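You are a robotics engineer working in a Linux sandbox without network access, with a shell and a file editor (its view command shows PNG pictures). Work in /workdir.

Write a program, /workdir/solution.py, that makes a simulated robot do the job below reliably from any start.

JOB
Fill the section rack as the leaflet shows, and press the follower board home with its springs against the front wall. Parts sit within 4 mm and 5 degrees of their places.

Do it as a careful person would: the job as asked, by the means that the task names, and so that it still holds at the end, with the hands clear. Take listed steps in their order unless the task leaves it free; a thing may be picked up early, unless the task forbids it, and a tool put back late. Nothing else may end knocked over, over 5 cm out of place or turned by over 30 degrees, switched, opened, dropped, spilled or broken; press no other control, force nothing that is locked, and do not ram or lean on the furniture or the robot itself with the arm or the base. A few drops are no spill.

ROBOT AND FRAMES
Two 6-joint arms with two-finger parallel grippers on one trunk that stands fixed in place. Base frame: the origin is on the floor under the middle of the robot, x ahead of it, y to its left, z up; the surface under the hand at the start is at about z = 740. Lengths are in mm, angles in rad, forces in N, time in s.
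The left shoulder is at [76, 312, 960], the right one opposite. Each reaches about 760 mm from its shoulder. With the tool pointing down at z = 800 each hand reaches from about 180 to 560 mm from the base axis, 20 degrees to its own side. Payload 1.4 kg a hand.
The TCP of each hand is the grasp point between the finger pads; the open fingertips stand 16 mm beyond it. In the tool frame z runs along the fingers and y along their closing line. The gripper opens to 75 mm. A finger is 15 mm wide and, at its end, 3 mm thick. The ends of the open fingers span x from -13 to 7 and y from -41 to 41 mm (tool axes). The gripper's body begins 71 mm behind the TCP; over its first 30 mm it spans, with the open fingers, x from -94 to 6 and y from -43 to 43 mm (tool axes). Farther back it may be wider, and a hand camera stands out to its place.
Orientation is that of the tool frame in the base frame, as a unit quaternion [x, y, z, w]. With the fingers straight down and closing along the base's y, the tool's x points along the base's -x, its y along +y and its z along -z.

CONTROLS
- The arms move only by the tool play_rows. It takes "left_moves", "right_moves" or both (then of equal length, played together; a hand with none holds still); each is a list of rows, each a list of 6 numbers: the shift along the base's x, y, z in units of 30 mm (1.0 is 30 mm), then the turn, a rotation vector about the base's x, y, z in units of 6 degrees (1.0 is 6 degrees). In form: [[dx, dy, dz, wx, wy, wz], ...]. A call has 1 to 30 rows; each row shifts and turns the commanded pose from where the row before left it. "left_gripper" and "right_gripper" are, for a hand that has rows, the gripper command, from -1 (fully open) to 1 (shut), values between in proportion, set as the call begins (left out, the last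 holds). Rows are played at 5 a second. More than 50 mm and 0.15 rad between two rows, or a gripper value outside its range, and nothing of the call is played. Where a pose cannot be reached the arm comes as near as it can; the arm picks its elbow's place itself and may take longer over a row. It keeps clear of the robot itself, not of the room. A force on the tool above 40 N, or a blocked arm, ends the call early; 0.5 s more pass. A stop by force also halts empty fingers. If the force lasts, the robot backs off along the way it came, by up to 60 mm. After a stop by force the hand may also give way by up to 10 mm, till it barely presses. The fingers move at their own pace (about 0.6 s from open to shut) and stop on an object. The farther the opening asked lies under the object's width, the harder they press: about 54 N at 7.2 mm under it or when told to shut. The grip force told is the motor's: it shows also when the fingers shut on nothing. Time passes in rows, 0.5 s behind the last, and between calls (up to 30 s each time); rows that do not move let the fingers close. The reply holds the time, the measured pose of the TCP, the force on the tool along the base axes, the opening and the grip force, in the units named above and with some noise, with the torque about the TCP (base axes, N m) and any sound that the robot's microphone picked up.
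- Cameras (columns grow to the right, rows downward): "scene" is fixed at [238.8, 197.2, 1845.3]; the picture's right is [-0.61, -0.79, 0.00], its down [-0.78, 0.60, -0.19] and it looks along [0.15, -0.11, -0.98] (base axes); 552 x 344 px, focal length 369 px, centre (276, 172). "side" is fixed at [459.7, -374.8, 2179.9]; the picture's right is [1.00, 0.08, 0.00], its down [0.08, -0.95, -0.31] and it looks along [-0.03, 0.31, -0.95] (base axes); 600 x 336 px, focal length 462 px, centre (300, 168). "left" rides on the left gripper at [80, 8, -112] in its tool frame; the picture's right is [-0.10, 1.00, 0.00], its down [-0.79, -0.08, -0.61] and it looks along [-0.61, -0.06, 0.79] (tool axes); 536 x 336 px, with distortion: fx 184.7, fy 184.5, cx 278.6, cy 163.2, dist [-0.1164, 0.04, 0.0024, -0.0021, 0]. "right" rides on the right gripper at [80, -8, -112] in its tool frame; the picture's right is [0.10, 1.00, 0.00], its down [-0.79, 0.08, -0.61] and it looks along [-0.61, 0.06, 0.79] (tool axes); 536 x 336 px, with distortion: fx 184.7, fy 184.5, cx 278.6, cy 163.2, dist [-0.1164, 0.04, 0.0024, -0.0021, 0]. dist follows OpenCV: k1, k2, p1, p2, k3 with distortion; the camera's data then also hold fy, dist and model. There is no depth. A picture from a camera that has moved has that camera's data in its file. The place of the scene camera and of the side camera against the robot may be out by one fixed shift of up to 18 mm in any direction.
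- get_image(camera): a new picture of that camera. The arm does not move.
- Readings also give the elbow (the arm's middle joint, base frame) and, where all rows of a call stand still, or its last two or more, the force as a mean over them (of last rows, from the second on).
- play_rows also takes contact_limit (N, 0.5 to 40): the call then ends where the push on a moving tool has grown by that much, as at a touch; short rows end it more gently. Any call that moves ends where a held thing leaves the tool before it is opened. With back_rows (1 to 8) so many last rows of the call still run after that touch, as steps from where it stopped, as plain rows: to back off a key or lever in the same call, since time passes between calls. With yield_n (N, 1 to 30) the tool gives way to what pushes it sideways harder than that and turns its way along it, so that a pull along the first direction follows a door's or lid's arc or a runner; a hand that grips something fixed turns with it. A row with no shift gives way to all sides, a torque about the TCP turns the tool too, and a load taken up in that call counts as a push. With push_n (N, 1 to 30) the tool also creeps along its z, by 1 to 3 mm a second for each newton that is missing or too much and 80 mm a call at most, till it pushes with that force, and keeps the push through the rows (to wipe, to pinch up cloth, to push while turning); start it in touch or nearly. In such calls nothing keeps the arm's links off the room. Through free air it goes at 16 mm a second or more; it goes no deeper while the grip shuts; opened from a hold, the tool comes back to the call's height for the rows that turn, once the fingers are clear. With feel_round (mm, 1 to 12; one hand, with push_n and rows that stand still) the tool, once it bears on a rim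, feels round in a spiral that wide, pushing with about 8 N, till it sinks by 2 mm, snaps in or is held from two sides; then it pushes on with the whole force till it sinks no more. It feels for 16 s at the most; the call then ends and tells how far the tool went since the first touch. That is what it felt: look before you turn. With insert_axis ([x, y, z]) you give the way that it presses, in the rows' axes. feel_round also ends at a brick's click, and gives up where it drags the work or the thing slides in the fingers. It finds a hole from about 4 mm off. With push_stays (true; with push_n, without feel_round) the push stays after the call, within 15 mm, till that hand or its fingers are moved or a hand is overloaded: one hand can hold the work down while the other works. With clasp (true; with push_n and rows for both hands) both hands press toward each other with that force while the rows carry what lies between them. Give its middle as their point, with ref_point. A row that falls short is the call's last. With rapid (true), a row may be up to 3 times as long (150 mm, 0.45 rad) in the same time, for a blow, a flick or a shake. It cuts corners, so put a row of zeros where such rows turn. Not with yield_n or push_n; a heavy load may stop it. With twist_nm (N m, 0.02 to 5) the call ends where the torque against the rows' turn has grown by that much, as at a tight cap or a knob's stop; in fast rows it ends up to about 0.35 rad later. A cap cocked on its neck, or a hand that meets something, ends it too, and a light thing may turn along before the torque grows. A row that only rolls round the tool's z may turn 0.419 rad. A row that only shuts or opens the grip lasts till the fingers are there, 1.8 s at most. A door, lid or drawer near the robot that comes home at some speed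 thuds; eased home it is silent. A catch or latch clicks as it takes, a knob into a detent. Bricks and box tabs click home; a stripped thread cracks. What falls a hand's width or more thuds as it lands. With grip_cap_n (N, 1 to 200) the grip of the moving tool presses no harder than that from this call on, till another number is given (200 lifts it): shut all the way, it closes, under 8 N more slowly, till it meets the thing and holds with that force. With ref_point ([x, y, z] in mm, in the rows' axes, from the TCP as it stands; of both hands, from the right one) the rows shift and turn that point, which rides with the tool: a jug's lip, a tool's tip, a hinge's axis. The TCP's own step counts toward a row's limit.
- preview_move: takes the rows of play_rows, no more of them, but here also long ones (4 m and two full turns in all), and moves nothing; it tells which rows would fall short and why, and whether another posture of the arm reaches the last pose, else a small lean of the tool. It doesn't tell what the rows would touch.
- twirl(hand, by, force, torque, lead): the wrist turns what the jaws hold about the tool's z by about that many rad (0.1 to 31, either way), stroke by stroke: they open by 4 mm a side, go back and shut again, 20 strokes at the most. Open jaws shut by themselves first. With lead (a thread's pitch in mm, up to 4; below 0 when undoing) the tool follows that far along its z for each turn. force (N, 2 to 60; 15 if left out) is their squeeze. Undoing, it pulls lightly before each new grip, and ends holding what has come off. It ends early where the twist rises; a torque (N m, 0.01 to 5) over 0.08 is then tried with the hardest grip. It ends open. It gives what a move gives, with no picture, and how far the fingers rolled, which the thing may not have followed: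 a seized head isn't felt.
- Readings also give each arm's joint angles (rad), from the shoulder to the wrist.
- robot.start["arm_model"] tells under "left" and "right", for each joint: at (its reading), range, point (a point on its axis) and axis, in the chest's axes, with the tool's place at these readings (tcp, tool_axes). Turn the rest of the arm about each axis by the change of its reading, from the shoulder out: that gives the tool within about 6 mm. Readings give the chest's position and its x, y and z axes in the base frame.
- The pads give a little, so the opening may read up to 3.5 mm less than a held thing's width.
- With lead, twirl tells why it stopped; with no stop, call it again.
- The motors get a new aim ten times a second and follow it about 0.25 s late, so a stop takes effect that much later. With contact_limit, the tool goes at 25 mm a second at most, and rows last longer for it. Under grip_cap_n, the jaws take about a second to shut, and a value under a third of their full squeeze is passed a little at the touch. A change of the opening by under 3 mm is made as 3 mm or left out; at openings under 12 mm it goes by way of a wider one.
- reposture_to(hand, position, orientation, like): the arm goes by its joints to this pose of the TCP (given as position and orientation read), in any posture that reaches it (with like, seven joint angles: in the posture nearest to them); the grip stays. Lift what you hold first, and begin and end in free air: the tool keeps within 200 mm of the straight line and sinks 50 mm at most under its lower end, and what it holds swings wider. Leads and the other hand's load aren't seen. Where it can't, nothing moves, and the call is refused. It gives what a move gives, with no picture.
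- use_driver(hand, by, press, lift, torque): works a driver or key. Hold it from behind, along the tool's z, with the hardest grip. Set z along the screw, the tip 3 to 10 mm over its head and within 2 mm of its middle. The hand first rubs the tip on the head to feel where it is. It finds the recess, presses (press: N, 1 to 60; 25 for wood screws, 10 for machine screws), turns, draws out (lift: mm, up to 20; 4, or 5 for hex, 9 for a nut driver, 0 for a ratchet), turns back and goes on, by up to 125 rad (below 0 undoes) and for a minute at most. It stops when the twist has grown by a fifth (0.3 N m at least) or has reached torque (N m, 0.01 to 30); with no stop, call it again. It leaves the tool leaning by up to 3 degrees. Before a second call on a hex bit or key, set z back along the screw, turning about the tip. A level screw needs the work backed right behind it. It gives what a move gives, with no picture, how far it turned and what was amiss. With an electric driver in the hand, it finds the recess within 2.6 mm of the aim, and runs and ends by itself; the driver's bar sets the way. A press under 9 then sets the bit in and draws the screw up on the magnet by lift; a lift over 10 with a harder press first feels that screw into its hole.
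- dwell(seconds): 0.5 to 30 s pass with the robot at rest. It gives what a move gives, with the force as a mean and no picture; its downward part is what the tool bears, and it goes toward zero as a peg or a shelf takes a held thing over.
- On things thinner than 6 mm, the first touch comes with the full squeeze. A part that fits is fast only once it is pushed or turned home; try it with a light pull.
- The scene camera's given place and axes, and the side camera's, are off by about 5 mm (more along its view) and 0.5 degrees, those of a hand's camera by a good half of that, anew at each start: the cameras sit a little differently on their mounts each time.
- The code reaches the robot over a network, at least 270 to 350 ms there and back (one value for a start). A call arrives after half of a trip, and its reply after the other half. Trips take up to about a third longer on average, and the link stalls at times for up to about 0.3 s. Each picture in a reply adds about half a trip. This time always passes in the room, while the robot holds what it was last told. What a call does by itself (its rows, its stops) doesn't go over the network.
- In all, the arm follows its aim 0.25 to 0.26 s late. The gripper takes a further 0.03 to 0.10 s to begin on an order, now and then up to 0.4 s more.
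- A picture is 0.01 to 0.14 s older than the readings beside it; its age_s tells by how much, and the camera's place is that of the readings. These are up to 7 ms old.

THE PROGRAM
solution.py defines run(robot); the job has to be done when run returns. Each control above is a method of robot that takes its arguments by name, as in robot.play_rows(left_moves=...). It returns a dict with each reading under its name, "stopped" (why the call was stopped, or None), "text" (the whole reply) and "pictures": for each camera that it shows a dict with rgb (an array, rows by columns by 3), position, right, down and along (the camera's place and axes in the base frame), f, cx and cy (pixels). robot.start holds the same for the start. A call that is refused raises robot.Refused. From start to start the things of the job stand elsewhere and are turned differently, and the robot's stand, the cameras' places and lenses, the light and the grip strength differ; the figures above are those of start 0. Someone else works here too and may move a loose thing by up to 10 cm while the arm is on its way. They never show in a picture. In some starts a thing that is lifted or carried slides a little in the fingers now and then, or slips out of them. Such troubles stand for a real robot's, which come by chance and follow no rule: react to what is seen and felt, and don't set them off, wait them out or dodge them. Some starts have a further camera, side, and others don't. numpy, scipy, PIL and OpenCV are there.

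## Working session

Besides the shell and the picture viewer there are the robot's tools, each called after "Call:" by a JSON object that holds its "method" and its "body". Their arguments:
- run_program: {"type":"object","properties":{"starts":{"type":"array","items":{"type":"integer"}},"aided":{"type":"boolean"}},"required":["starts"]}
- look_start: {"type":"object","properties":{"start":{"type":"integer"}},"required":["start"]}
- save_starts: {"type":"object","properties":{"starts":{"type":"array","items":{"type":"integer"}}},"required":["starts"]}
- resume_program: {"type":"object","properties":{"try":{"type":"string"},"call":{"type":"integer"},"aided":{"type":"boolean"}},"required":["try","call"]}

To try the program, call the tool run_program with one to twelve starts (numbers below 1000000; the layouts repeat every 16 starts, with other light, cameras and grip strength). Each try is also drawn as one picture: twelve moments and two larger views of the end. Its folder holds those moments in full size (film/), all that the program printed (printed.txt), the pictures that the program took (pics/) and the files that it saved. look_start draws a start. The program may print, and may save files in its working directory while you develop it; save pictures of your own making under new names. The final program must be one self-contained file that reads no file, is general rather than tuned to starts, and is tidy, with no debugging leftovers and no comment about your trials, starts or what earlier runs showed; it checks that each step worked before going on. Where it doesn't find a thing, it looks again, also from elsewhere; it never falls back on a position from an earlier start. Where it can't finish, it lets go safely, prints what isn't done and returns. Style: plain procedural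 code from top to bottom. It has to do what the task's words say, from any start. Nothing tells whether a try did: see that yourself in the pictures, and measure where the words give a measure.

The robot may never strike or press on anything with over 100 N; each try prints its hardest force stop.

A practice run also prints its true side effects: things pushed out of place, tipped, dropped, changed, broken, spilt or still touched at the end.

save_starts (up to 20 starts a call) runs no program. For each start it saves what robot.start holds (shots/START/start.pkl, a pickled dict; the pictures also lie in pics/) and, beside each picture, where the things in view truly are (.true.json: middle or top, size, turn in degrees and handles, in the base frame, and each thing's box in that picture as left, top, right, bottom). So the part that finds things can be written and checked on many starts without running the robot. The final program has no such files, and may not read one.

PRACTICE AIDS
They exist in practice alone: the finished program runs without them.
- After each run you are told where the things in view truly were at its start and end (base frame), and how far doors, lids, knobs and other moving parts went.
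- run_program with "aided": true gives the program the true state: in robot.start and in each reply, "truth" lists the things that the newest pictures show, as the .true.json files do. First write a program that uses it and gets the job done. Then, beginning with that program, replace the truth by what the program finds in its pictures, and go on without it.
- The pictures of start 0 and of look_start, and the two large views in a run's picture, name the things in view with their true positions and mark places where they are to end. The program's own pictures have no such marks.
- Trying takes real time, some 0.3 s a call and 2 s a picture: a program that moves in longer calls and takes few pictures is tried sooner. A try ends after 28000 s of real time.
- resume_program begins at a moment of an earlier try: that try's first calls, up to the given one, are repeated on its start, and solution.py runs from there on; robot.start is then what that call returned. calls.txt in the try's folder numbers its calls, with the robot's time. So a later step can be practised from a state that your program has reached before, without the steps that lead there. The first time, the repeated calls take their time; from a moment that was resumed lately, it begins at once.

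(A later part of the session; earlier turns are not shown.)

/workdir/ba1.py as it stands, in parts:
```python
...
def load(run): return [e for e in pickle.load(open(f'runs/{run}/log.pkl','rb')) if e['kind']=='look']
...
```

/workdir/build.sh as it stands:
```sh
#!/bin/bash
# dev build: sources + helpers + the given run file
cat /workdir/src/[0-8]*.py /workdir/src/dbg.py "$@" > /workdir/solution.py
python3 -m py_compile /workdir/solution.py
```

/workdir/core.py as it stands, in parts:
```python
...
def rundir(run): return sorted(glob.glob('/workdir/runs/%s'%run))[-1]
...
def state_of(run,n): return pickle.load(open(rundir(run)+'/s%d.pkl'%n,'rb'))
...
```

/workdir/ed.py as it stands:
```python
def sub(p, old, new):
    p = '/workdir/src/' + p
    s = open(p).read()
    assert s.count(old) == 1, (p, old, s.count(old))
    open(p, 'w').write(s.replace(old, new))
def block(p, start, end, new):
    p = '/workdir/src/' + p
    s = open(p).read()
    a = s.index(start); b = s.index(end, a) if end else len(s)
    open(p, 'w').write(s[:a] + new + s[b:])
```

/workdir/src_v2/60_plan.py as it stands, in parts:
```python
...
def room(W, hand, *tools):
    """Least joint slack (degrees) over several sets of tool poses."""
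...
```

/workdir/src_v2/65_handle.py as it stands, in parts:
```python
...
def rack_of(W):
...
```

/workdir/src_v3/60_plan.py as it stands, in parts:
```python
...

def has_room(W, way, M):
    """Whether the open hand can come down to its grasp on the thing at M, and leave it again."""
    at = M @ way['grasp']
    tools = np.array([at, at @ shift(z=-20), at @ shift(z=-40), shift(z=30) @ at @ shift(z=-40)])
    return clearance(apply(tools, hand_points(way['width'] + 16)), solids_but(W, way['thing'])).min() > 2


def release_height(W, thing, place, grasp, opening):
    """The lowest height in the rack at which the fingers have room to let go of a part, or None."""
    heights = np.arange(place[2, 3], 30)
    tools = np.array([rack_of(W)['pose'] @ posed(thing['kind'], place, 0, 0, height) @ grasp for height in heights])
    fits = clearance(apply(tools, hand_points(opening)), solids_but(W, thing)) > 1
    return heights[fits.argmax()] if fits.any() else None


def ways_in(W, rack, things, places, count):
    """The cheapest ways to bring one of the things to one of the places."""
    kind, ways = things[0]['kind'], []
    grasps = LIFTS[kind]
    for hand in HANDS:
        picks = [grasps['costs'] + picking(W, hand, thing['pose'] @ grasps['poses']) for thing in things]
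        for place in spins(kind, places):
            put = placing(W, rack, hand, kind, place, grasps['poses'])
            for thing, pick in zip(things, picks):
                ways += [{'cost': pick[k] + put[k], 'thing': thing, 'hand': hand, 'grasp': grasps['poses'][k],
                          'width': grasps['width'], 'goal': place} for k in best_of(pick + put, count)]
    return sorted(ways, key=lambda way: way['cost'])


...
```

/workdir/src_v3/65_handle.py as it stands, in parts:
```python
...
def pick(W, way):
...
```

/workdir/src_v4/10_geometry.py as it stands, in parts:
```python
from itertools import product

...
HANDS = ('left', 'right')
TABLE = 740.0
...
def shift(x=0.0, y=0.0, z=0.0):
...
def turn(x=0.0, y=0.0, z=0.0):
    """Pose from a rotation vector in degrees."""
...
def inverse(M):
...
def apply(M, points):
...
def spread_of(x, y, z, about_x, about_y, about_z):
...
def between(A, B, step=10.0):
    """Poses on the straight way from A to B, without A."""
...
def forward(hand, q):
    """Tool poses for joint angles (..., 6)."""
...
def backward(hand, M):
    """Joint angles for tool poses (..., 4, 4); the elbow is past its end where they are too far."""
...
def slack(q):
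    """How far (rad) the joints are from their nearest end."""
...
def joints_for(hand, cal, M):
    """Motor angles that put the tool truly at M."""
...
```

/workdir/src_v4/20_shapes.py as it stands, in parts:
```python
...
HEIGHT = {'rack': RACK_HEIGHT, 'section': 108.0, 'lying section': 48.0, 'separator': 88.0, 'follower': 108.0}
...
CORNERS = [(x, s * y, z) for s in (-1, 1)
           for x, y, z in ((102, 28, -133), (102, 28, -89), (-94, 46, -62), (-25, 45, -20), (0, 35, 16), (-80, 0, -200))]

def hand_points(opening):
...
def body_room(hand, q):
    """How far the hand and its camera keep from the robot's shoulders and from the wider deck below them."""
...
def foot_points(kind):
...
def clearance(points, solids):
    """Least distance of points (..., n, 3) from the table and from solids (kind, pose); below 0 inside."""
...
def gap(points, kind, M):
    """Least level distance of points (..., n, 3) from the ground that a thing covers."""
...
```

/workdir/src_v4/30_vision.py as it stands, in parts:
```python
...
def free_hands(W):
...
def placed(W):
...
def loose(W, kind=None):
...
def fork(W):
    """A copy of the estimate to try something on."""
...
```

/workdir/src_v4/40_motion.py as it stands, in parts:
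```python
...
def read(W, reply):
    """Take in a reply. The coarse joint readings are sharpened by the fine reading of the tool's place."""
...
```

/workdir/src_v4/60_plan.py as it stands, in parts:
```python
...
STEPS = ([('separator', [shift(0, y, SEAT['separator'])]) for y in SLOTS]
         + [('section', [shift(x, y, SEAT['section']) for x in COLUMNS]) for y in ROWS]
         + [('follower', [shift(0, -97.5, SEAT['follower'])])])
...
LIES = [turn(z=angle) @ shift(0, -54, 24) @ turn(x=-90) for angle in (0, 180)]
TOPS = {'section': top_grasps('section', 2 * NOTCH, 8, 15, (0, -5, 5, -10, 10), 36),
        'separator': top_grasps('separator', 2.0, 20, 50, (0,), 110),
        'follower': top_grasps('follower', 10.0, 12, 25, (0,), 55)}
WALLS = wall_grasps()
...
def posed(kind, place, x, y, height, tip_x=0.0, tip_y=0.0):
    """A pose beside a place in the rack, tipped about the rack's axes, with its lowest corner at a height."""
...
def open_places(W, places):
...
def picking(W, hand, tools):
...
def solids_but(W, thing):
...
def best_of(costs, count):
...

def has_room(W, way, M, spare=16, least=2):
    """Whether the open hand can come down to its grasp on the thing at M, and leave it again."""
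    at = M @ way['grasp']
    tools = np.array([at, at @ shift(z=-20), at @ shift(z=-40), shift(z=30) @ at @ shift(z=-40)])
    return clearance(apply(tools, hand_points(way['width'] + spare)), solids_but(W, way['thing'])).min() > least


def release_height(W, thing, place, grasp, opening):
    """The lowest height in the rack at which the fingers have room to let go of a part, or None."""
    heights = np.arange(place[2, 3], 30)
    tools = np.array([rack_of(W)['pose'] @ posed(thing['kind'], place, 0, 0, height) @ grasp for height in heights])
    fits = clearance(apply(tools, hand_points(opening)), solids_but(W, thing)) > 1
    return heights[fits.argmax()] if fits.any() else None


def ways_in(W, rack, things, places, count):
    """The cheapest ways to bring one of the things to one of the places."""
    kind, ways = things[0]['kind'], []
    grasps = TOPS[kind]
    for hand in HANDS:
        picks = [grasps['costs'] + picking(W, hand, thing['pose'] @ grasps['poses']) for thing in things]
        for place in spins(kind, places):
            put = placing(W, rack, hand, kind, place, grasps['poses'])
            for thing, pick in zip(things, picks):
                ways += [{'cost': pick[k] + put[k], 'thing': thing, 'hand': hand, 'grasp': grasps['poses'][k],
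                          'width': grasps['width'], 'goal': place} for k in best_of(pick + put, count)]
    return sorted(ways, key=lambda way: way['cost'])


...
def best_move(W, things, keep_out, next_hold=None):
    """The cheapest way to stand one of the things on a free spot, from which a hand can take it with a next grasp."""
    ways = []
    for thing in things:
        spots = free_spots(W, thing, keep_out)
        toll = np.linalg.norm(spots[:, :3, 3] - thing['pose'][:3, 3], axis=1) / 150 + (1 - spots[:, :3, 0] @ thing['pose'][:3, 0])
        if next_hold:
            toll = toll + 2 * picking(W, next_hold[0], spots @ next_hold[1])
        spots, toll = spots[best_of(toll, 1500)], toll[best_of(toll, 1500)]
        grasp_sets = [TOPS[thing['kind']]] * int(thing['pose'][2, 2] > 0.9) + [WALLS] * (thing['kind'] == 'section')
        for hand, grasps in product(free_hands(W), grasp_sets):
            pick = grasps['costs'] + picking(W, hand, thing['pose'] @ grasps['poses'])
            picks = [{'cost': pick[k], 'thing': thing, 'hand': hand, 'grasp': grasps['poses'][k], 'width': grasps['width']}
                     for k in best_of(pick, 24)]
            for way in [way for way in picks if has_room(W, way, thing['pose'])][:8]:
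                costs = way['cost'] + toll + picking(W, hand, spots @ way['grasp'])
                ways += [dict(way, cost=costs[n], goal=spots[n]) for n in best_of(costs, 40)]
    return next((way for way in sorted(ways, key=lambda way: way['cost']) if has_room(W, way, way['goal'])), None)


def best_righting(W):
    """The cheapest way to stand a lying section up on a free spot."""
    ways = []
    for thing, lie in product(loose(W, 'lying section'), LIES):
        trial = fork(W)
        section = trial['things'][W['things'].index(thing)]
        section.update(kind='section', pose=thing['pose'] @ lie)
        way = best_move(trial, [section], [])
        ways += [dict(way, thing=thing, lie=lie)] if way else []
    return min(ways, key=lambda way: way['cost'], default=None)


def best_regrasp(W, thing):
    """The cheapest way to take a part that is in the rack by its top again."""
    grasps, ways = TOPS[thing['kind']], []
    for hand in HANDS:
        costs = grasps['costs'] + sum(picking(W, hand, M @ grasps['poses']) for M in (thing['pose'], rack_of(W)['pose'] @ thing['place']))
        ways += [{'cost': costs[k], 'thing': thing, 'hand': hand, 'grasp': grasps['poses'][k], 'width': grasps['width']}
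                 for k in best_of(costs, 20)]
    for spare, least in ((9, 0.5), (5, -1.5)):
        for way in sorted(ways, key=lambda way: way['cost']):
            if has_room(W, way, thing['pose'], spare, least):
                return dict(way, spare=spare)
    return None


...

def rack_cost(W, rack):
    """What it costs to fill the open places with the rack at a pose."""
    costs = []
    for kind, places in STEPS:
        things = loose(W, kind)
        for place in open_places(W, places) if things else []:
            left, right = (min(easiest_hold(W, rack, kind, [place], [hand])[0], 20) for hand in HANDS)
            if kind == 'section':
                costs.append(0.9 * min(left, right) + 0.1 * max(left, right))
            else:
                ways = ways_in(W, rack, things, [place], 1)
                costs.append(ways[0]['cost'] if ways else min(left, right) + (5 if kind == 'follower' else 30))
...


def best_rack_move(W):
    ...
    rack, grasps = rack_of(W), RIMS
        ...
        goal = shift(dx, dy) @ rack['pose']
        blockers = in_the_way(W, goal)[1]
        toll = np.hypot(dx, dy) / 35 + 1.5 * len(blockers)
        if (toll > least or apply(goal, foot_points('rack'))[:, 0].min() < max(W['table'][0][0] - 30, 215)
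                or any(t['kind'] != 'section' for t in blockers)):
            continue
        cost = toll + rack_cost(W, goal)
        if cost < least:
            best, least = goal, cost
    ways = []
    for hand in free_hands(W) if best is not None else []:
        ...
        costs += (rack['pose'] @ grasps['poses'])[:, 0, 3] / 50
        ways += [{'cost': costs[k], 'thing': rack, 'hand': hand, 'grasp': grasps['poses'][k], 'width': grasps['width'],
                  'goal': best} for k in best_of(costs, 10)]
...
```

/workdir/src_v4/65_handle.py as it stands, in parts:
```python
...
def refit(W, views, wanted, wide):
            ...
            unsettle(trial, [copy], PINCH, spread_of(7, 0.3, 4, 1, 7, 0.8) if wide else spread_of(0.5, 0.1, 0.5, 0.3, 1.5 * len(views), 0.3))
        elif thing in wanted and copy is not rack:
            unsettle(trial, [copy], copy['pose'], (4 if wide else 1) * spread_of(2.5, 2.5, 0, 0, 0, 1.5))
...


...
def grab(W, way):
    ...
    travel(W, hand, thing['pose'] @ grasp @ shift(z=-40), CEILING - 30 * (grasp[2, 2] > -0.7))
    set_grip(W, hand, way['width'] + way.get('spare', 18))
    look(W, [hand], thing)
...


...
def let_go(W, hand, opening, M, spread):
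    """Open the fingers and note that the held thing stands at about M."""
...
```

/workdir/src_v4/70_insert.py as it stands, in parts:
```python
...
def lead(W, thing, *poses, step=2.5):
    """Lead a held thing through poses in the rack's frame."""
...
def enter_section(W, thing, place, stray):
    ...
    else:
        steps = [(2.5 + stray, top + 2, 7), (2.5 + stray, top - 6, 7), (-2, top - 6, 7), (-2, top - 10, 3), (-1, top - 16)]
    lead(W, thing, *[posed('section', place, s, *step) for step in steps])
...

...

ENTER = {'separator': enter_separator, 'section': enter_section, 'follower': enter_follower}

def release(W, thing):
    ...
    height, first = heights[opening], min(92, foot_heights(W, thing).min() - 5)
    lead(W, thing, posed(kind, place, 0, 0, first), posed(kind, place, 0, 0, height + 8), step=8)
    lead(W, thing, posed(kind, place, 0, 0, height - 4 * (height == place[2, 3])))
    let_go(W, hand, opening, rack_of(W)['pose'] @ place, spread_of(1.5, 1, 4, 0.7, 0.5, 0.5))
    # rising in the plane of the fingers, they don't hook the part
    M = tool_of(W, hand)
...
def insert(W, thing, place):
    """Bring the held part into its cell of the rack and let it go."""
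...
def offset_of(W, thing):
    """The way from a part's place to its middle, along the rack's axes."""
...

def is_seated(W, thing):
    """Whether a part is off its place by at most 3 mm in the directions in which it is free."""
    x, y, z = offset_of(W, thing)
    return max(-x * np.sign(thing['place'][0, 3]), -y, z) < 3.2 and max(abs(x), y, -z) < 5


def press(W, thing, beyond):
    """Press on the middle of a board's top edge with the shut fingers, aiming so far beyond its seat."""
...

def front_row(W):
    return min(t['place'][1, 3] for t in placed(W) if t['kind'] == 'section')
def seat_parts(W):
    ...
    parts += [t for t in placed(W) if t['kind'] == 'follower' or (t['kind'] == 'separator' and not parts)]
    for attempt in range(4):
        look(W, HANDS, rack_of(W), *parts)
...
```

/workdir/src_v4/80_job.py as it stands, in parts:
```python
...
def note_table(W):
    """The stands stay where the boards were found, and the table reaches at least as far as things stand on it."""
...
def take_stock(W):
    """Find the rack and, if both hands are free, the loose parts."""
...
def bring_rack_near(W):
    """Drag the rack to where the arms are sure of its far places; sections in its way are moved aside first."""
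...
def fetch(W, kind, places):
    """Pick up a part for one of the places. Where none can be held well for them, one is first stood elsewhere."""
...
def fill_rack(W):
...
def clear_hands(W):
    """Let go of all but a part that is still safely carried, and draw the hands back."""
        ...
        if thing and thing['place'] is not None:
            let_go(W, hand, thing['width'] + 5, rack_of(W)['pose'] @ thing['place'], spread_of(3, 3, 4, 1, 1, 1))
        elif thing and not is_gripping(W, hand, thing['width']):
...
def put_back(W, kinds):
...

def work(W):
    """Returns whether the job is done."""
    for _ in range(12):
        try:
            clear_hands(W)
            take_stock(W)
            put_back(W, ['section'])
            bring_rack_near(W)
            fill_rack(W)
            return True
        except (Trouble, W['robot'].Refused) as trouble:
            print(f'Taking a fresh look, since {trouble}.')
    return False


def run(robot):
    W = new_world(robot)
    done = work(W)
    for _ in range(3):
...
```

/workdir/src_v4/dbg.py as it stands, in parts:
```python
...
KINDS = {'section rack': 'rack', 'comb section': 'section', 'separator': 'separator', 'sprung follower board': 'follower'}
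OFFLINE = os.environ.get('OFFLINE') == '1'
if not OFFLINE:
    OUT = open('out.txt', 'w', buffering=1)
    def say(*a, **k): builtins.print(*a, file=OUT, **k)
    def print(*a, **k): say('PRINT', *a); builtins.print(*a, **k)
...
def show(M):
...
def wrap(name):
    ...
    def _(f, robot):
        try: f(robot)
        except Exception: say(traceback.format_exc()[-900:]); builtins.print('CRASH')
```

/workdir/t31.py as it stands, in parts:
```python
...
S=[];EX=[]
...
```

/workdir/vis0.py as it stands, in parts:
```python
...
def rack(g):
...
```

```bash
cd /workdir && cut -c1-190 runs/040_start111/out.txt | head -24
```

```text
STATE s1 t 748.4 calls 0
-- section 1 at [462. 329.] left cost 3.4 G [  2.3   0.7 110.4] [ 174.3  -29.5 -168.5] -> [54. 88.] 180 t 753.6
    1 grab      80 c [-231.8   17.    53.7] z -0.4..-0.3 rot [ 0.1 -0.   7.9] T [-231.7   15.9   54. ] tilt 0 foot 0 R 431 96 -94
      grip 37.4
    2 lift      82 c [-234.8   19.3   85.1] z 28.6..33.7 rot [0.9 2.3 6.8] T [-234.8   17.7   87. ] tilt 1 foot 32 R 431 96 -94
    3 insert    84/66 c [ 59.3  90.1 192. ] z 135.5..140.7 rot [ 0.4  2.6 -2.3] T [ 59.9  89.4 192. ] tilt 3 foot 135 R 431 96 -94
    4 line_up   85/66 c [ 53.   87.4 177.3] z 119.3..127.6 rot [ 0.2  4.4 -0. ] T [ 53.1  86.9 177. ] tilt 4 foot 120 R 431 96 -94
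      lined     c [ 54.2  87.8 179. ] z 121.3..128.8 rot [ 0.2  3.9 -0.1] q3 65
    5 enter_rim 84/72 c [ 55.   87.  160.9] z 105.7..108.0 rot [ 0.3 -1.1 -0.3] T [ 54.1  86.  162. ] tilt 0 foot 108 R 431 96 -94
   step (2.5, 106.0, 7) c [ 55.   84.1 165.5] z 108.9..114.9 rot [7.  0.1 0.1] dq [ 0.   0.1  0.5 -0.7 -0.1 -0.1] [ 19.  30.  84.  40.  67. 109.]
    6 enter_sec 81/73 c [ 54.7  84.2 165.4] z 108.3..115.3 rot [6.8 0.7 0.1] T [ 54.3  83.  166. ] tilt 7 foot 108 R 431 96 -94
   step (2.5, 98.0, 7) c [ 54.1  83.5 157.2] z 100.6..106.6 rot [6.8 0.2 0. ] dq [ 0.1  0.2  0.5 -0.9 -0.1  0.1] [ 19.  30.  86.  37.  66. 110.]
    7 enter_sec 81/69 c [ 54.6  83.2 157.6] z 101.0..107.1 rot [7.  0.1 0. ] T [ 54.4  82.  158. ] tilt 7 foot 101 R 431 96 -94
   step (-2, 98.0, 7) c [ 55.6  81.5 159.6] z 102.8..109.3 rot [ 7.6 -0.1 -0. ] dq [ 0.   0.3  0.5 -0.3 -0.   0.1] [ 19.  29.  87.  37.  66. 110.]
    8 enter_sec 81/70 c [ 54.6  82.  159.6] z 102.7..109.4 rot [ 7.6  0.1 -0.1] T [ 54.5  81.  160. ] tilt 7 foot 103 R 431 96 -94
   step (-2, 94.0, 3) c [ 54.   85.8 157.4] z 101.9..105.2 rot [ 4. -0.  0.] dq [ 0.1  0.7  0.5 -0.4 -0.2  0.2] [ 19.  34.  81.  43.  65. 110.]
    9 enter_sec 82/73 c [ 54.7  85.9 157.3] z 101.5..105.3 rot [ 3.9 -0.3  0.1] T [ 54.2  85.  158. ] tilt 4 foot 102 R 431 96 -94
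   step (-1, 88.0) c [ 55.   89.3 145.4] z 91.0..91.9 rot [ 0.7  0.2 -0.3] dq [ 0.   0.1  0.6 -0.3 -0.2  0.4] [ 18.  38.  75.  48.  64. 109.]
   10 enter_sec 82/70 c [ 55.1  89.4 145.2] z 90.8..91.6 rot [ 0.8 -0.1 -0.1] T [ 54.  88. 146.] tilt 1 foot 91 R 431 96 -94
10, in insert
    if ENTER[kind](W, thing, place, stray):
       ~~~~~~~~~~~^^^^^^^^^^^^^^^^^^^^^^^^
  File "solution.py", line 1863, in enter_section
    raise Trouble('end')
```

```bash
cd /workdir && grep -a -h -B3 -- '-> \[0. 0.\]' runs/039_start101/out.txt runs/039_start111/out.txt runs/039_start107/out.txt | grep -a -B3 '^-- section' | cut -c1-150; echo; grep -a -h 'seat_part' runs/039_start1*/out.txt | grep -a 'foot [5-9] ' | cut -c16-140
```

```text
   67 enter_sec 81/67 c [-55.5  36.1 141.8] z 87.3..88.3 rot [-0.  -0.6 -0.2] T [-55.6  36.  143. ] tilt 0 foot 88 R 360 44 -91
      let go c [-51.9  37.1  65.4] z 10.7..12.0 rot [ 0.2 -0.6 -0.1] open 49
   68 seat_part 78/77 c [-50.1  35.7  58.5] z 4.5..4.6 rot [ 0.1 -0.   0.5] T [-51.6  35.1  60. ] tilt 0 foot 6 R 360 44 -91
-- section 7 at [389.  92.] left cost 0.0 G [  0.    0.  114.5] [180.   0. 180.] -> [0. 0.] 0 t 1580.2
--
   83 enter_sec 78/66 c [-54.6 -15.4 141.1] z 87.0..87.2 rot [-0.1 -0.  -0.3] T [-53.7 -15.9 142. ] tilt 0 foot 88 R 360 44 -91
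      let go c [-52.4 -14.8  62.2] z 7.8..8.6 rot [-0.1 -0.3 -0.2] open 49
   84 seat_part 79/77 c [-50.1 -15.7  58.7] z 4.5..4.8 rot [-0.1  0.1  0.4] T [-50.7 -15.9  60. ] tilt 0 foot 6 R 360 44 -91
-- section 11 at [338.  92.] left cost 0.0 G [  0.    0.  114.5] [180.   0. 180.] -> [0. 0.] 0 t 1793.2
--
  100 enter_sec 82/73 c [ 55.3 -65.3 143.7] z 89.2..90.2 rot [ 0.3 -0.4  0.2] T [ 55.1 -65.  144. ] tilt 0 foot 90 R 360 44 -91
      let go c [ 53.6 -66.   66.2] z 12.1..12.2 rot [0.  0.1 0.1] open 49
  101 seat_part 80/78 c [ 49.4 -66.8  59.2] z 4.9..5.4 rot [ 0.2 -0.2  0. ] T [ 50.2 -66.1  60. ] tilt 0 foot 6 R 360 44 -91
-- section 5 at [287.  -7.] left cost 0.0 G [  0.    0.  114.5] [ -0.   0. 180.] -> [0. 0.] 0 t 1981.2

 82/78 c [-52.4  88.4  58.6] z 4.4..4.8 rot [0.2 0.1 0.2] T [-54.5  88.1  60. ] tilt 0 foot 6 R 360 44 -91
 82/78/70 c [52.  87.6 58.7] z 4.2..5.2 rot [ 0.1 -0.5 -0.5] T [52.5 87.9 60. ] tilt 0 foot 6 R 360 44 -91
 78/77 c [-50.1  35.7  58.5] z 4.5..4.6 rot [ 0.1 -0.   0.5] T [-51.6  35.1  60. ] tilt 0 foot 6 R 360 44 -91
 76/76 c [-53.2  35.5  58.8] z 4.6..5.0 rot [ 0.2  0.1 -0.1] T [-54.6  35.1  60. ] tilt 0 foot 6 R 360 44 -91
 81/85/84 c [53.4 36.4 58.2] z 3.4..4.9 rot [-0.1 -0.7 -0.5] T [53.4 36.9 60. ] tilt 0 foot 6 R 360 44 -91
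 79/77 c [-50.1 -15.7  58.7] z 4.5..4.8 rot [-0.1  0.1  0.4] T [-50.7 -15.9  60. ] tilt 0 foot 6 R 360 44 -91
 77/72 c [-53.5 -16.4  59.2] z 4.9..5.6 rot [-0.2  0.3 -0.6] T [-54.7 -16.   60. ] tilt 0 foot 6 R 360 44 -91
 83/82/88 c [-57.8 -15.6  59.5] z 5.4..5.6 rot [ 0.1  0.1 -0.7] T [-54.7 -16.   60. ] tilt 0 foot 6 R 360 44 -91
 80/78 c [ 49.4 -66.8  59.2] z 4.9..5.4 rot [ 0.2 -0.2  0. ] T [ 50.2 -66.1  60. ] tilt 0 foot 6 R 360 44 -91
 65/76 c [ 51.5 -67.8  59.2] z 5.0..5.4 rot [ 0.4  0.  -0.8] T [ 52.2 -67.1  60. ] tilt 0 foot 6 R 360 44 -91
 77/66/73 c [-53.1 -65.8  57.3] z 2.5..4.1 rot [-0.3  0.8  0. ] T [-53.9 -65.9  60. ] tilt 0 foot 6 R 360 44 -91
 73/69/73/82 c [  0.2 -96.7  60.9] z 6.7..7.2 rot [0.3 0.1 0.2] T [  -0.2 -102.    61. ] tilt 0 foot 7 R 360 44 -91
 72/73/71/75 c [  0.7 -96.7  62.6] z 7.4..9.9 rot [ 0.2 -0.7  0.2] T [  -0.2 -102.    61. ] tilt 0 foot 7 R 360 44 -91
 79/88 c [-53.3  88.5  58.6] z 4.4..4.8 rot [ 0.1 -0.2 -0.1] T [-53.5  87.9  60. ] tilt 0 foot 6 R 381 82 -89
 84/87/83 c [56.8 87.2 59.2] z 4.7..5.8 rot [ 0.1  0.5 -0.7] T [54.5 88.1 60. ] tilt 0 foot 6 R 381 82 -89
 84/79 c [-52.7  37.4  58.7] z 4.6..4.9 rot [0.1 0.1 0. ] T [-54.4  37.   60. ] tilt 0 foot 6 R 381 82 -89
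 84/85/82 c [52.2 37.3 58.3] z 3.6..4.9 rot [-0.2 -0.6 -0.2] T [52.7 37.1 60. ] tilt 0 foot 6 R 381 82 -89
 82/75 c [-51.3 -14.3  59.1] z 4.8..5.5 rot [-0.2  0.3 -0.5] T [-51.3 -14.1  60. ] tilt 0 foot 6 R 381 82 -89
 82/83/85 c [-57.4 -13.8  59.4] z 5.0..5.9 rot [-0.   0.4 -0.1] T [-54.3 -14.1  60. ] tilt 0 foot 6 R 381 82 -89
 78/74 c [-52.6 -65.9  59.3] z 4.9..5.8 rot [-0.4  0.3  0. ] T [-52.2 -66.1  60. ] tilt 0 foot 6 R 381 82 -89
 79/79 c [-52.1 -66.   59.5] z 5.0..6.1 rot [-0.5  0.4  0.4] T [-52.2 -66.1  60. ] tilt 0 foot 6 R 381 82 -89
 79/75 c [-52.2 -66.3  59.7] z 5.1..6.2 rot [-0.5  0.4  0. ] T [-52.2 -66.1  60. ] tilt 0 foot 6 R 381 82 -89
 78/78 c [-52.1 -66.   59.7] z 5.1..6.3 rot [-0.5  0.4  0.2] T [-52.2 -66.1  60. ] tilt 0 foot 6 R 381 82 -89
 79/77 c [-52.2 -66.   59.7] z 5.1..6.3 rot [-0.5  0.4  0.1] T [-52.2 -66.1  60. ] tilt 0 foot 6 R 381 82 -89
 79/79 c [-52.3 -66.   59.7] z 5.1..6.3 rot [-0.5  0.4  0.4] T [-52.2 -66.1  60. ] tilt 0 foot 6 R 381 82 -89
 79/79 c [-52.1 -66.1  59.7] z 5.2..6.3 rot [-0.6  0.4  0.4] T [-52.2 -66.1  60. ] tilt 0 foot 6 R 381 82 -89
 79/78 c [-52.1 -65.9  59.7] z 5.2..6.3 rot [-0.5  0.4  0.6] T [-52.2 -66.1  60. ] tilt 0 foot 6 R 381 82 -89
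 79/77 c [-52.3 -66.1  59.8] z 5.2..6.3 rot [-0.5  0.4  0. ] T [-52.2 -66.1  60. ] tilt 0 foot 6 R 381 82 -89
 80/77 c [-52.4 -66.1  59.8] z 5.2..6.4 rot [-0.5  0.4  0.3] T [-52.2 -66.1  60. ] tilt 0 foot 6 R 381 82 -89
 79/77 c [-52.3 -66.2  59.8] z 5.2..6.4 rot [-0.6  0.4  0. ] T [-52.2 -66.1  60. ] tilt 0 foot 6 R 381 82 -89
 79/77 c [-52.4 -66.2  59.8] z 5.2..6.4 rot [-0.6  0.4  0.2] T [-52.2 -66.1  60. ] tilt 0 foot 6 R 381 82 -89
 81/87 c [-53.6  88.4  58.7] z 4.4..5.0 rot [ 0.2 -0.2  0.6] T [-54.2  87.4  60. ] tilt 0 foot 6 R 431 96 -94
 87/85 c [-54.6  89.2  58.6] z 4.3..4.9 rot [0.6 0.  0.1] T [-55.3  88.4  60. ] tilt 0 foot 6 R 431 96 -94
 82/76/77 c [-56.8  88.9  58.6] z 4.3..4.9 rot [ 0.7 -0.  -0.4] T [-55.2  87.4  60. ] tilt 0 foot 6 R 432 96 -94
 83/82 c [-54.7  37.   58.1] z 3.5..4.8 rot [ 0.7 -0.4  0.3] T [-54.6  35.3  60. ] tilt 0 foot 6 R 432 96 -94
 83/80/78 c [-56.7  36.9  58.2] z 3.6..4.9 rot [ 0.7 -0.4 -0.2] T [-54.6  35.3  60. ] tilt 0 foot 6 R 432 96 -94
 83/83 c [ 54.1 -15.   58.9] z 4.4..5.4 rot [-0.6  0.2 -0.3] T [ 54.1 -14.3  60. ] tilt 0 foot 6 R 432 96 -94
 83/79/86 c [-55.9 -15.6  59.7] z 5.5..6.0 rot [-0.4 -0.1 -0.9] T [-53.  -15.7  60. ] tilt 0 foot 6 R 432 96 -94
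 80/82 c [ 51.4 -65.8  58.9] z 4.4..5.4 rot [-0.5 -0.3 -0. ] T [ 52.7 -65.5  60. ] tilt 0 foot 6 R 432 96 -94
 80/74/77 c [-56.  -67.4  59.1] z 4.7..5.5 rot [-0.1 -0.4 -0.2] T [-54.4 -68.   60. ] tilt 0 foot 6 R 432 96 -94
 78/60/76/92 c [  0.5 -97.1  60.3] z 6.0..6.5 rot [-0.5  0.1  0.3] T [   0.1 -102.2   61. ] tilt 0 foot 7 R 432 96 -94
 81/73/67/93 c [  0.6 -98.2  60.1] z 5.9..6.5 rot [-1.7  0.1  0.1] T [   0.1 -102.2   61. ] tilt 0 foot 7 R 432 96 -94
```

```bash
cd /workdir && python3 - <<'EOF'
from ed import *
sub('65_handle.py',"elif thing in wanted and copy is not rack:","elif thing in wanted and copy is not rack and not (thing['kind'] == 'separator' and thing in placed(W)):")
sub('70_insert.py',"steps = [(2.5 + stray, top + 2, 7), (2.5 + stray, top - 6, 7), (-2, top - 6, 7), (-2, top - 10, 3), (-1, top - 16)]",
 "steps = [(2.5 + stray, top + 2, 7), (2.5 + stray, top - 9, 7), (-2, top - 10, 7), (-2, top - 13, 3), (-1, top - 17)]")
sub('70_insert.py','''    lead(W, thing, posed(kind, place, 0, 0, first), posed(kind, place, 0, 0, height + 8), step=8)
    lead(W, thing, posed(kind, place, 0, 0, height - 4 * (height == place[2, 3])))
    let_go(W, hand, opening, rack_of(W)['pose'] @ place, spread_of(1.5, 1, 4, 0.7, 0.5, 0.5))
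''','''    # a section is kept against its side wall, to leave room for its neighbour
    x = 1.5 * np.sign(place[0, 3])
    lead(W, thing, posed(kind, place, x, 0, first), posed(kind, place, x, 0, height + 8), step=8)
    lead(W, thing, posed(kind, place, x, 0, height - 4 * (height == place[2, 3])))
    let_go(W, hand, opening, rack_of(W)['pose'] @ place, PLAY[kind])
''')
sub('70_insert.py',"ENTER = {","PLAY = {'separator': spread_of(0.5, 0.4, 4, 0.2, 0.7, 0.1), 'section': spread_of(1.5, 1, 4, 0.7, 0.5, 0.5),\n        'follower': spread_of(0.8, 1, 4, 0.7, 0.7, 0.3)}\nENTER = {")
sub('80_job.py',"rack_of(W)['pose'] @ thing['place'], spread_of(3, 3, 4, 1, 1, 1))","rack_of(W)['pose'] @ thing['place'], PLAY[thing['kind']])")
block('70_insert.py','def is_seated','def press','''def is_seated(W, thing):
    """Whether a part is near enough to its place in the directions in which it is free."""
    x, y, z = offset_of(W, thing)
    return max(-x * np.sign(thing['place'][0, 3]), -y, z - 0.5) < 3.3 and max(abs(x), y, -z) < 5


''')
block('70_insert.py','def front_row','    for attempt in range(4)','''def newest_row(W):
    """The parts of the last step that has been begun; the follower counts with the row that it presses on."""
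    rows = [[t for t in placed(W) if t['place'][1, 3] == places[0][1, 3]] for _, places in STEPS]
    return rows[-2] + rows[-1] if rows[-1] else [row for row in rows if row][-1]


def seat_parts(W):
    """See that the newest parts stand at their places, and put them right where they don't. The follower is pressed home."""
    parts = newest_row(W)
''')
sub('60_plan.py',"(0, -5, 5, -10, 10), 36)","(0, -5, 5, -10, 10, -18, 18), 36)")
block('80_job.py','def work','def run','''def work(W):
    """Returns whether the job is done. It is given up when several fresh looks in a row bring it no further."""
    progress = []
    while progress.count(len(placed(W))) < 4:
        progress.append(len(placed(W)))
        try:
            clear_hands(W)
            take_stock(W)
            put_back(W, ['section'])
            bring_rack_near(W)
            fill_rack(W)
            return True
        except (Trouble, W['robot'].Refused) as trouble:
            print(f'Taking a fresh look, since {trouble}.')
    return False


''')
EOF
ls runs/039_start107/s*.pkl | tr '\n' ' '; grep -a -m1 -B3 'no section can' runs/039_start107/out.txt | cut -c1-100
cat > t46.py <<'EOF'
from t31 import *
W=state_of('039_start107',13)
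print([show(t['pose']) for t in loose(W)])
try: fill_rack_=[core.insert(W,*fetch(W,'section',open_places(W,STEPS[6][1])))]
except Trouble as e: print(e)
print(S)
EOF
python3 t46.py
```

```text
runs/039_start107/s1.pkl runs/039_start107/s10.pkl runs/039_start107/s11.pkl runs/039_start107/s12.pkl runs/039_start107/s13.pkl runs/039_start107/s14.pkl runs/039_start107/s15.pkl runs/039_start107/s16.pkl runs/039_start107/s17.pkl runs/039_start107/s18.pkl runs/039_start107/s19.pkl runs/039_start107/s2.pkl runs/039_start107/s20.pkl runs/039_start107/s21.pkl runs/039_start107/s22.pkl runs/039_start107/s23.pkl runs/039_start107/s24.pkl runs/039_start107/s25.pkl runs/039_start107/s26.pkl runs/039_start107/s27.pkl runs/039_start107/s28.pkl runs/039_start107/s29.pkl runs/039_start107/s3.pkl runs/039_start107/s30.pkl runs/039_start107/s31.pkl runs/039_start107/s32.pkl runs/039_start107/s33.pkl runs/039_start107/s34.pkl runs/039_start107/s35.pkl runs/039_start107/s36.pkl runs/039_start107/s37.pkl runs/039_start107/s38.pkl runs/039_start107/s39.pkl runs/039_start107/s4.pkl runs/039_start107/s40.pkl runs/039_start107/s41.pkl runs/039_start107/s42.pkl runs/039_start107/s43.pkl runs/039_start107/s44.pkl runs/039_start107/s45.pkl runs/039_start107/s46.pkl runs/039_start107/s47.pkl runs/039_start107/s48.pkl runs/039_start107/s5.pkl runs/039_start107/s6.pkl runs/039_start107/s7.pkl runs/039_start107/s8.pkl runs/039_start107/s9.pkl runs/039_start107/stock_15.pkl runs/039_start107/stock_18.pkl runs/039_start107/stock_2.pkl runs/039_start107/stock_21.pkl runs/039_start107/stock_24.pkl runs/039_start107/stock_27.pkl runs/039_start107/stock_30.pkl runs/039_start107/stock_33.pkl runs/039_start107/stock_36.pkl runs/039_start107/stock_39.pkl runs/039_start107/stock_42.pkl runs/039_start107/stock_45.pkl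       let go c [-53.7 -65.9  64.2] z 9.9..10.4 rot [-0.1 -0.2  0.1] open 49
   76 seat_part 78/74 c [-52.6 -65.9  59.3] z 4.9..5.8 rot [-0.4  0.3  0. ] T [-52.2 -66.1  60. ] ti
STATE s13 t 1117.6 calls 471
TROUBLE no section can be brought to its place in run>work>fill_rack>fetch
['[207.8  -3.6 739.9] [89.3  0.   0. ]', '[ 416.1 -257.   748.2] [179.8   0.    0. ]']
no section can be brought to its place
[]
```

```bash
cd /workdir && cat > t46.py <<'EOF'
from t31 import *
W=state_of('039_start107',13); t=loose(W)[0]
print(show(rack_of(W)['pose']),W['table'])
for G in (TOPS['section'],WALLS):
  for h in HANDS:
    T=t['pose']@G['poses']; q=joints_for(h,W['cal'][h],np.array([T,T@shift(z=-40),shift(z=25)@T]))
    r=body_room(h,q).min(0); s=np.degrees(slack(q).min(0)); ok=s>2.5
    print(h,ok.sum())
    for k in np.argsort(-(r+1000*ok))[:3]:
        X=apply(forward(h,q[0,k]),CORNERS)
        print('  ',r[k].round(),s[k].round(),G['costs'][k].round(1),show(G['poses'][k]),X[np.maximum(X[:,0]-170,X[:,2]-910).argmin()].round(),has_room(W,dict(thing=t,grasp=G['poses'][k],width=G['width']),t['pose']))
EOF
python3 t46.py
```

```text
[373.8  86.6 740.3] [-88.9   0.1   0. ] (array([ 183.19, -298.26]), array([536.04, 534.  ]))
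left 377
   2.0 48.0 6.1 [ 16.   -0.5 108.2] [  10.1   28.4 -159.4] [172.   2. 856.] False
   2.0 48.0 5.6 [  8.5  -0.5 108.2] [  10.1   28.4 -159.4] [172.  -5. 856.] False
   2.0 49.0 5.4 [  1.   -0.5 108.2] [  10.1   28.4 -159.4] [172. -13. 856.] False
right 406
   3.0 49.0 6.1 [-16.   -0.5 108.2] [169.9  28.4 159.4] [173.  -2. 853.] False
   3.0 50.0 5.6 [ -8.5  -0.5 108.2] [169.9  28.4 159.4] [173.   5. 854.] False
   2.0 51.0 5.4 [ -1.   -0.5 108.2] [169.9  28.4 159.4] [172.  13. 854.] False
left 22
   41.0 7.0 3.5 [ 52.5 -22.4  64.9] [ 90. -36. 180.] [211.  62. 945.] False
   -116.0 34.0 3.5 [-52.5  22.4  64.9] [ -90.  -36. -180.] [ 75. -12. 799.] True
   -117.0 33.0 3.5 [52.5 22.4 64.9] [ -90.  -36. -180.] [ 74.  94. 798.] True
right 24
   42.0 9.0 3.2 [-52.5 -23.7  63.9] [ 90. -42. 180.] [212. -88. 931.] False
   29.0 3.0 3.5 [ 52.5 -22.4  64.9] [ 90. -36. 180.] [199.  18. 934.] False
   28.0 15.0 3.5 [-52.5 -22.4  64.9] [ 90. -36. 180.] [198. -87. 930.] False
```

```bash
cd /workdir && cat > t45.py <<'EOF'
from core import *
out=pickle.load(open(rundir('037*')+'/probe.pkl','rb'))
bad=np.array([P[k-1] for P,k,w in out if 'body' in w and k>7])
H=hand_points(57)
rows=[]
for M in bad:
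    if abs(M[0,1])>0.9 and M[1,3]>-170:
        X=apply(M,H); 
        rows.append((M[2,3],M[0,3],np.degrees(np.arcsin(-M[0,2])),np.degrees(np.arcsin(M[2,0])),*[np.where(X[:,2]<Z,X[:,0],999).min() for Z in (860,875,890)],body_room('right',backward('right',M))))
print(np.array(sorted(rows)).round())
EOF
python3 t45.py
```

```text
[[831. 214.  -3.  -3. 173. 167. 157. -16.]
 [832. 196.   8. -14. 159. 155. 153. -18.]
 [837. 214.  -7.  -5. 172. 164. 158. -11.]
 [839. 196.   2.   3. 157. 152. 147. -19.]
 [843. 238.  -8.  27. 164. 161. 159.  -6.]
 [844. 214. -11.  -0. 174. 164. 157. -14.]
 [845. 226. -11.  23. 165. 165. 161.  -5.]
 [848. 196.   8. -11. 160. 158. 154. -11.]
 [848. 196.   3. -25. 159. 153. 149. -20.]
 [849. 196.  -5. -14. 155. 149. 141. -19.]
 [851. 196. -11. -23. 151. 141. 134. -25.]
 [851. 220. -13.  31. 168. 163. 156.  -1.]
 [853. 208.  -4.  25. 174. 136. 134. -34.]
 [854. 196.   4.   4. 161. 157. 153. -18.]
 [854. 190.  -5. -20. 153. 148. 140. -13.]
 [859. 190.   2. -27. 156. 152. 140. -14.]
 [861. 196. -10.  22. 160. 145. 142. -25.]
 [864. 196.  11. -18. 162. 161. 159. -11.]
 [865. 190.  -9. -19. 157. 149. 142. -16.]
 [865. 190.  -7. -35. 154. 146. 138. -19.]
 [870. 190.  -1. -27. 159. 154. 147. -17.]
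 [870. 190. -11.  -8. 161. 153. 143. -27.]]
```

```bash
cd /workdir && python3 - <<'EOF'
from ed import *
block('60_plan.py','def has_room','def release_height','''def has_room(W, way, M):
    """Whether the open hand can come down to its grasp on the thing at M, and leave it again."""
    at = M @ way['grasp']
    tools = np.array([at, at @ shift(z=-20), at @ shift(z=-40), shift(z=30) @ at @ shift(z=-40)])
    return clearance(apply(tools, hand_points(way['width'] + way['spare'])), solids_but(W, way['thing'])).min() > way['spare'] / 3 - 4


def ways_with(thing, hand, grasps, costs, count, spare=18, **more):
    """The cheapest ways to take a thing with one of a set of grasps, with the fingers opened so much wider than it."""
    return [dict(more, cost=costs[k], thing=thing, hand=hand, grasp=grasps['poses'][k], width=grasps['width'], spare=spare)
            for k in best_of(costs, count)]


def cheapest(ways):
    return sorted(ways, key=lambda way: way['cost'])


def picks(W, thing):
    """Ways to take a loose part that have room."""
    ways = []
    for hand, grasps in product(free_hands(W), [TOPS[thing['kind']]] * int(thing['pose'][2, 2] > 0.9) + [WALLS] * (thing['kind'] == 'section')):
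        costs = grasps['costs'] + picking(W, hand, thing['pose'] @ grasps['poses'])
        roomy = ways_with(thing, hand, grasps, costs, 24) + ways_with(thing, hand, grasps, costs + 3, 24, 10)
        ways += list(islice((way for way in roomy if has_room(W, way, thing['pose'])), 8))
    return ways


''')
sub('10_geometry.py','from itertools import product','from itertools import islice, product')
sub('60_plan.py','''                ways += [{'cost': pick[k] + put[k], 'thing': thing, 'hand': hand, 'grasp': grasps['poses'][k],
                          'width': grasps['width'], 'goal': place} for k in best_of(pick + put, count)]
    return sorted(ways, key=lambda way: way['cost'])''','''                ways += ways_with(thing, hand, grasps, pick + put, count, goal=place)
    return cheapest(ways)''')
sub('60_plan.py','''        picks = [grasps['costs'] + picking(W, hand, thing['pose'] @ grasps['poses']) for thing in things]''','''        taking = [grasps['costs'] + picking(W, hand, thing['pose'] @ grasps['poses']) for thing in things]''')
sub('60_plan.py','zip(things, picks)','zip(things, taking)')
block('60_plan.py',"        grasp_sets = [TOPS","def best_righting",'''        for way in picks(W, thing):
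            costs = way['cost'] + toll + picking(W, way['hand'], spots @ way['grasp'])
            ways += [dict(way, cost=costs[n], goal=spots[n]) for n in best_of(costs, 40)]
    return next((way for way in cheapest(ways) if has_room(W, dict(way, spare=18), way['goal'])), None)


''')
block('60_plan.py',"        ways += [{'cost': costs[k], 'thing': thing, 'hand': hand, 'grasp': grasps['poses'][k], 'width': grasps['width']}\n                 for k in best_of(costs, 20)]","def rack_cost",'''        ways += ways_with(thing, hand, grasps, costs, 20, 10) + ways_with(thing, hand, grasps, costs + 10, 20, 6)
    return next((way for way in cheapest(ways) if has_room(W, way, thing['pose'])), None)


def in_the_way(W, goal):
    """The ground that the rack sweeps on its way to a goal, and the loose things that it would hit or shut in."""
    swept, trial, blockers = [('rack', M) for M in between(rack_of(W)['pose'], goal, 20)], fork(W), []
    rack_of(trial)['pose'] = goal
    for thing, copy in zip(loose(W), loose(trial)):
        gaps = [gap(apply(thing['pose'], foot_points(thing['kind'])), *solid) for solid in swept]
        if min(gaps) < 7 or (gaps[-1] < 40 and not any(way['cost'] < 8 for way in picks(trial, copy)) and picks(W, thing)):
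            blockers.append(thing)
    return swept, blockers


''')
sub('60_plan.py','''        blockers = in_the_way(W, goal)[1]
        toll = np.hypot(dx, dy) / 35 + 1.5 * len(blockers)
        if (toll > least or apply(goal, foot_points('rack'))[:, 0].min() < max(W['table'][0][0] - 30, 215)
                or any(t['kind'] != 'section' for t in blockers)):
            continue
        cost = toll + rack_cost(W, goal)
        if cost < least:
            best, least = goal, cost
''','''        cost = np.hypot(dx, dy) / 35
        if cost < least and apply(goal, foot_points('rack'))[:, 0].min() > max(W['table'][0][0] - 30, 215):
            cost += rack_cost(W, goal)
            blockers = in_the_way(W, goal)[1] if cost < least else []
            cost += sum(1.5 if t['kind'] == 'section' else np.inf for t in blockers)
            if cost < least:
                best, least = goal, cost
''')
block('60_plan.py',"        ways += [{'cost': costs[k], 'thing': rack,",None,'''        ways += ways_with(rack, hand, grasps, costs, 10, goal=best)
    return next((way for way in cheapest(ways) if has_room(W, way, rack['pose'])), None)
''')
sub('65_handle.py',"way['width'] + way.get('spare', 18)","way['width'] + way['spare']")
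sub('20_shapes.py',"(-25, 45, -20), (0, 35, 16)","(-25, 42, -20), (0, 32, 16)")
EOF
cat > t46.py <<'EOF'
from t31 import *
W=state_of('039_start107',13); t=loose(W)[0]
print([(w['hand'],round(w['cost'],1),w['spare']) for w in picks(W,t)])
for run in ('039_start107','039_start96','039_start111','039_start101'):
    S.clear(); W=state_of(run,2); note_table(W); t0=time.time()
    try: bring_rack_near(W); t1=time.time(); fill_rack(W)
    except Trouble as e: print(e)
    print(round(t1-t0),' '.join(S))
EOF
python3 t46.py | sed -E 's/([lr][0-9]+:[0-9.]+)\/[0-9]+\/h[0-9]+/\1/g'
```

```text
[('left', np.float64(3.8), 18), ('left', np.float64(3.8), 18), ('left', np.float64(3.9), 18), ('left', np.float64(3.9), 18), ('left', np.float64(4.0), 18), ('left', np.float64(4.0), 18), ('left', np.float64(4.0), 18), ('left', np.float64(4.0), 18), ('right', np.float64(8.8), 10), ('right', np.float64(9.0), 10), ('right', np.float64(9.2), 10), ('right', np.float64(9.4), 10), ('right', np.float64(9.4), 10), ('right', np.float64(9.5), 10), ('right', np.float64(9.7), 10), ('right', np.float64(9.9), 10)]
31 [move sec6 l 0.5 (238,199)>(222,276,-0)] [drag rac0 l 6.5 (446,86)>(366,86,-0)] l10:0.2 l11:0.0 l12:0.0 l1:0.4 r4:2.2 l2:0.2 r3:1.0 l6:0.0 l7:0.4 r8:1.0 [move sec5 l 8.8 (208,-6)>(242,276,0)] l5:0.0 r9:0.3
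34 [move sec6 r 0.7 (307,-80)>(299,-178,0)] [drag rac0 l 7.8 (502,27)>(422,27,-0)] l10:0.0 l11:0.2 l12:0.5 l1:0.0 l5:1.0 l4:0.2 l6:1.4 r2:0.5 l8:3.4 r3:0.2 [wall sec7 r 3.8 (649,-181)>(553,-178,-30)] r7:2.8 [move fol9 r 1.8 (475,-315)>(318,-158,-45)] r9:0.4
9 [drag rac0 l 7.3 (485,104)>(425,104,-0)] l10:2.1 l11:0.2 l12:0.3 l2:1.4 l1:2.8 l5:0.3 l4:1.0 r3:1.3 [wall sec8 l 4.1 (683,234)>(538,295,-15)] l8:0.0 r6:2.4 [wall sec7 r 7.1 (675,-131)>(369,-81,105)] l7:0.0 r9:1.2
0 l10:0.2 l11:0.0 l12:0.0 l1:0.3 r3:1.4 l2:0.0 r5:0.6 l8:0.0 r6:0.3 r4:0.0 [wall sec7 l 4.6 (187,258)>(212,259,-30)] l7:0.1 r9:0.2
```

```bash
cd /workdir && ls runs/039_start111 | grep -v 'look_\|ov_\|^s[0-9]' ; ls runs/039_start111/pics | tail -4; du -sh runs; df -h . | tail -1; python3 - <<'EOF'
from ed import *
sub('dbg.py','''        except Exception: say(traceback.format_exc()[-900:]); builtins.print('CRASH')
''','''        except Exception: say(traceback.format_exc()[-900:]); builtins.print('CRASH')
        verdict(robot)
''')
sub('dbg.py','''if not OFFLINE:
    @wrap('new_world')''','''def verdict(robot):
    T = []
    for c in ('scene', 'left', 'right'): T += [t for t in robot.get_image(camera=c).get('truth') or [] if t not in T]
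    r = [x for x in T if x['name'] == 'section rack']
    if not r: return
    R = inverse(shift(*r[0]['centre'][:2], TABLE) @ turn(z=r[0]['yaw'])); worst = []
    for kind, places in STEPS:
        for M in places:
            want = apply(M, [(0, -4.5 * (kind == 'follower'), HEIGHT[kind] / 2)])[0]
            c = [(np.linalg.norm(apply(R, [x['centre']])[0] - want), min(x['tilt'], 180 - x['tilt']), abs((x['yaw'] - r[0]['yaw'] + 90) % 180 - 90)) for x in T if KINDS.get(x['name']) == kind]
            worst.append(min(c) if c else (999, 0, 0))
    say('VERDICT', np.max(worst, 0).round(1), [round(w[0]) for w in worst])
if not OFFLINE:
    @wrap('new_world')''')
EOF
./build.sh; cat > summ.py <<'EOF'
import glob,sys,re
for f in sorted(glob.glob('/workdir/runs/%s*/out.txt'%sys.argv[1]),key=lambda f:int(re.search(r'start(\d+)',f).group(1))):
    s=open(f,errors='ignore').read(); n=int(re.search(r'start(\d+)',f).group(1)); B=s.split('\n-- ')[1:]
    def tag(b):
        k=b[:3]
        if 'insert' in b: return k+('%d'%(b.count('enter_rim') or (b.count('enter_sep')+1)//2))+'!'*('TROUBLE' in b)
        return '['+k+(' re' if '-> [0. 0.]' in b else '')+'!'*('TROUBLE' in b)+']'
    print(n,'L%d'%(n%16),' '.join(map(tag,B)).replace('1 ',' '),re.findall(r'VERDICT.*',s))
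    for l in s.split('\n'):
        if l.startswith('TROUBLE') or 'Error' in l: print('     ',l[8:].replace('; the commanded pose is now the measured one','').replace('run>work>','')[:170])
EOF
```

```text
calls.txt
film
film.png
out.txt
pics
printed.txt
solution.py
stock_2.pkl
stock_9.pkl
888_left.json
888_left.png
889_right.json
889_right.png
4.2G	runs
/dev/vda        252G  5.8G   76G   8% /
```

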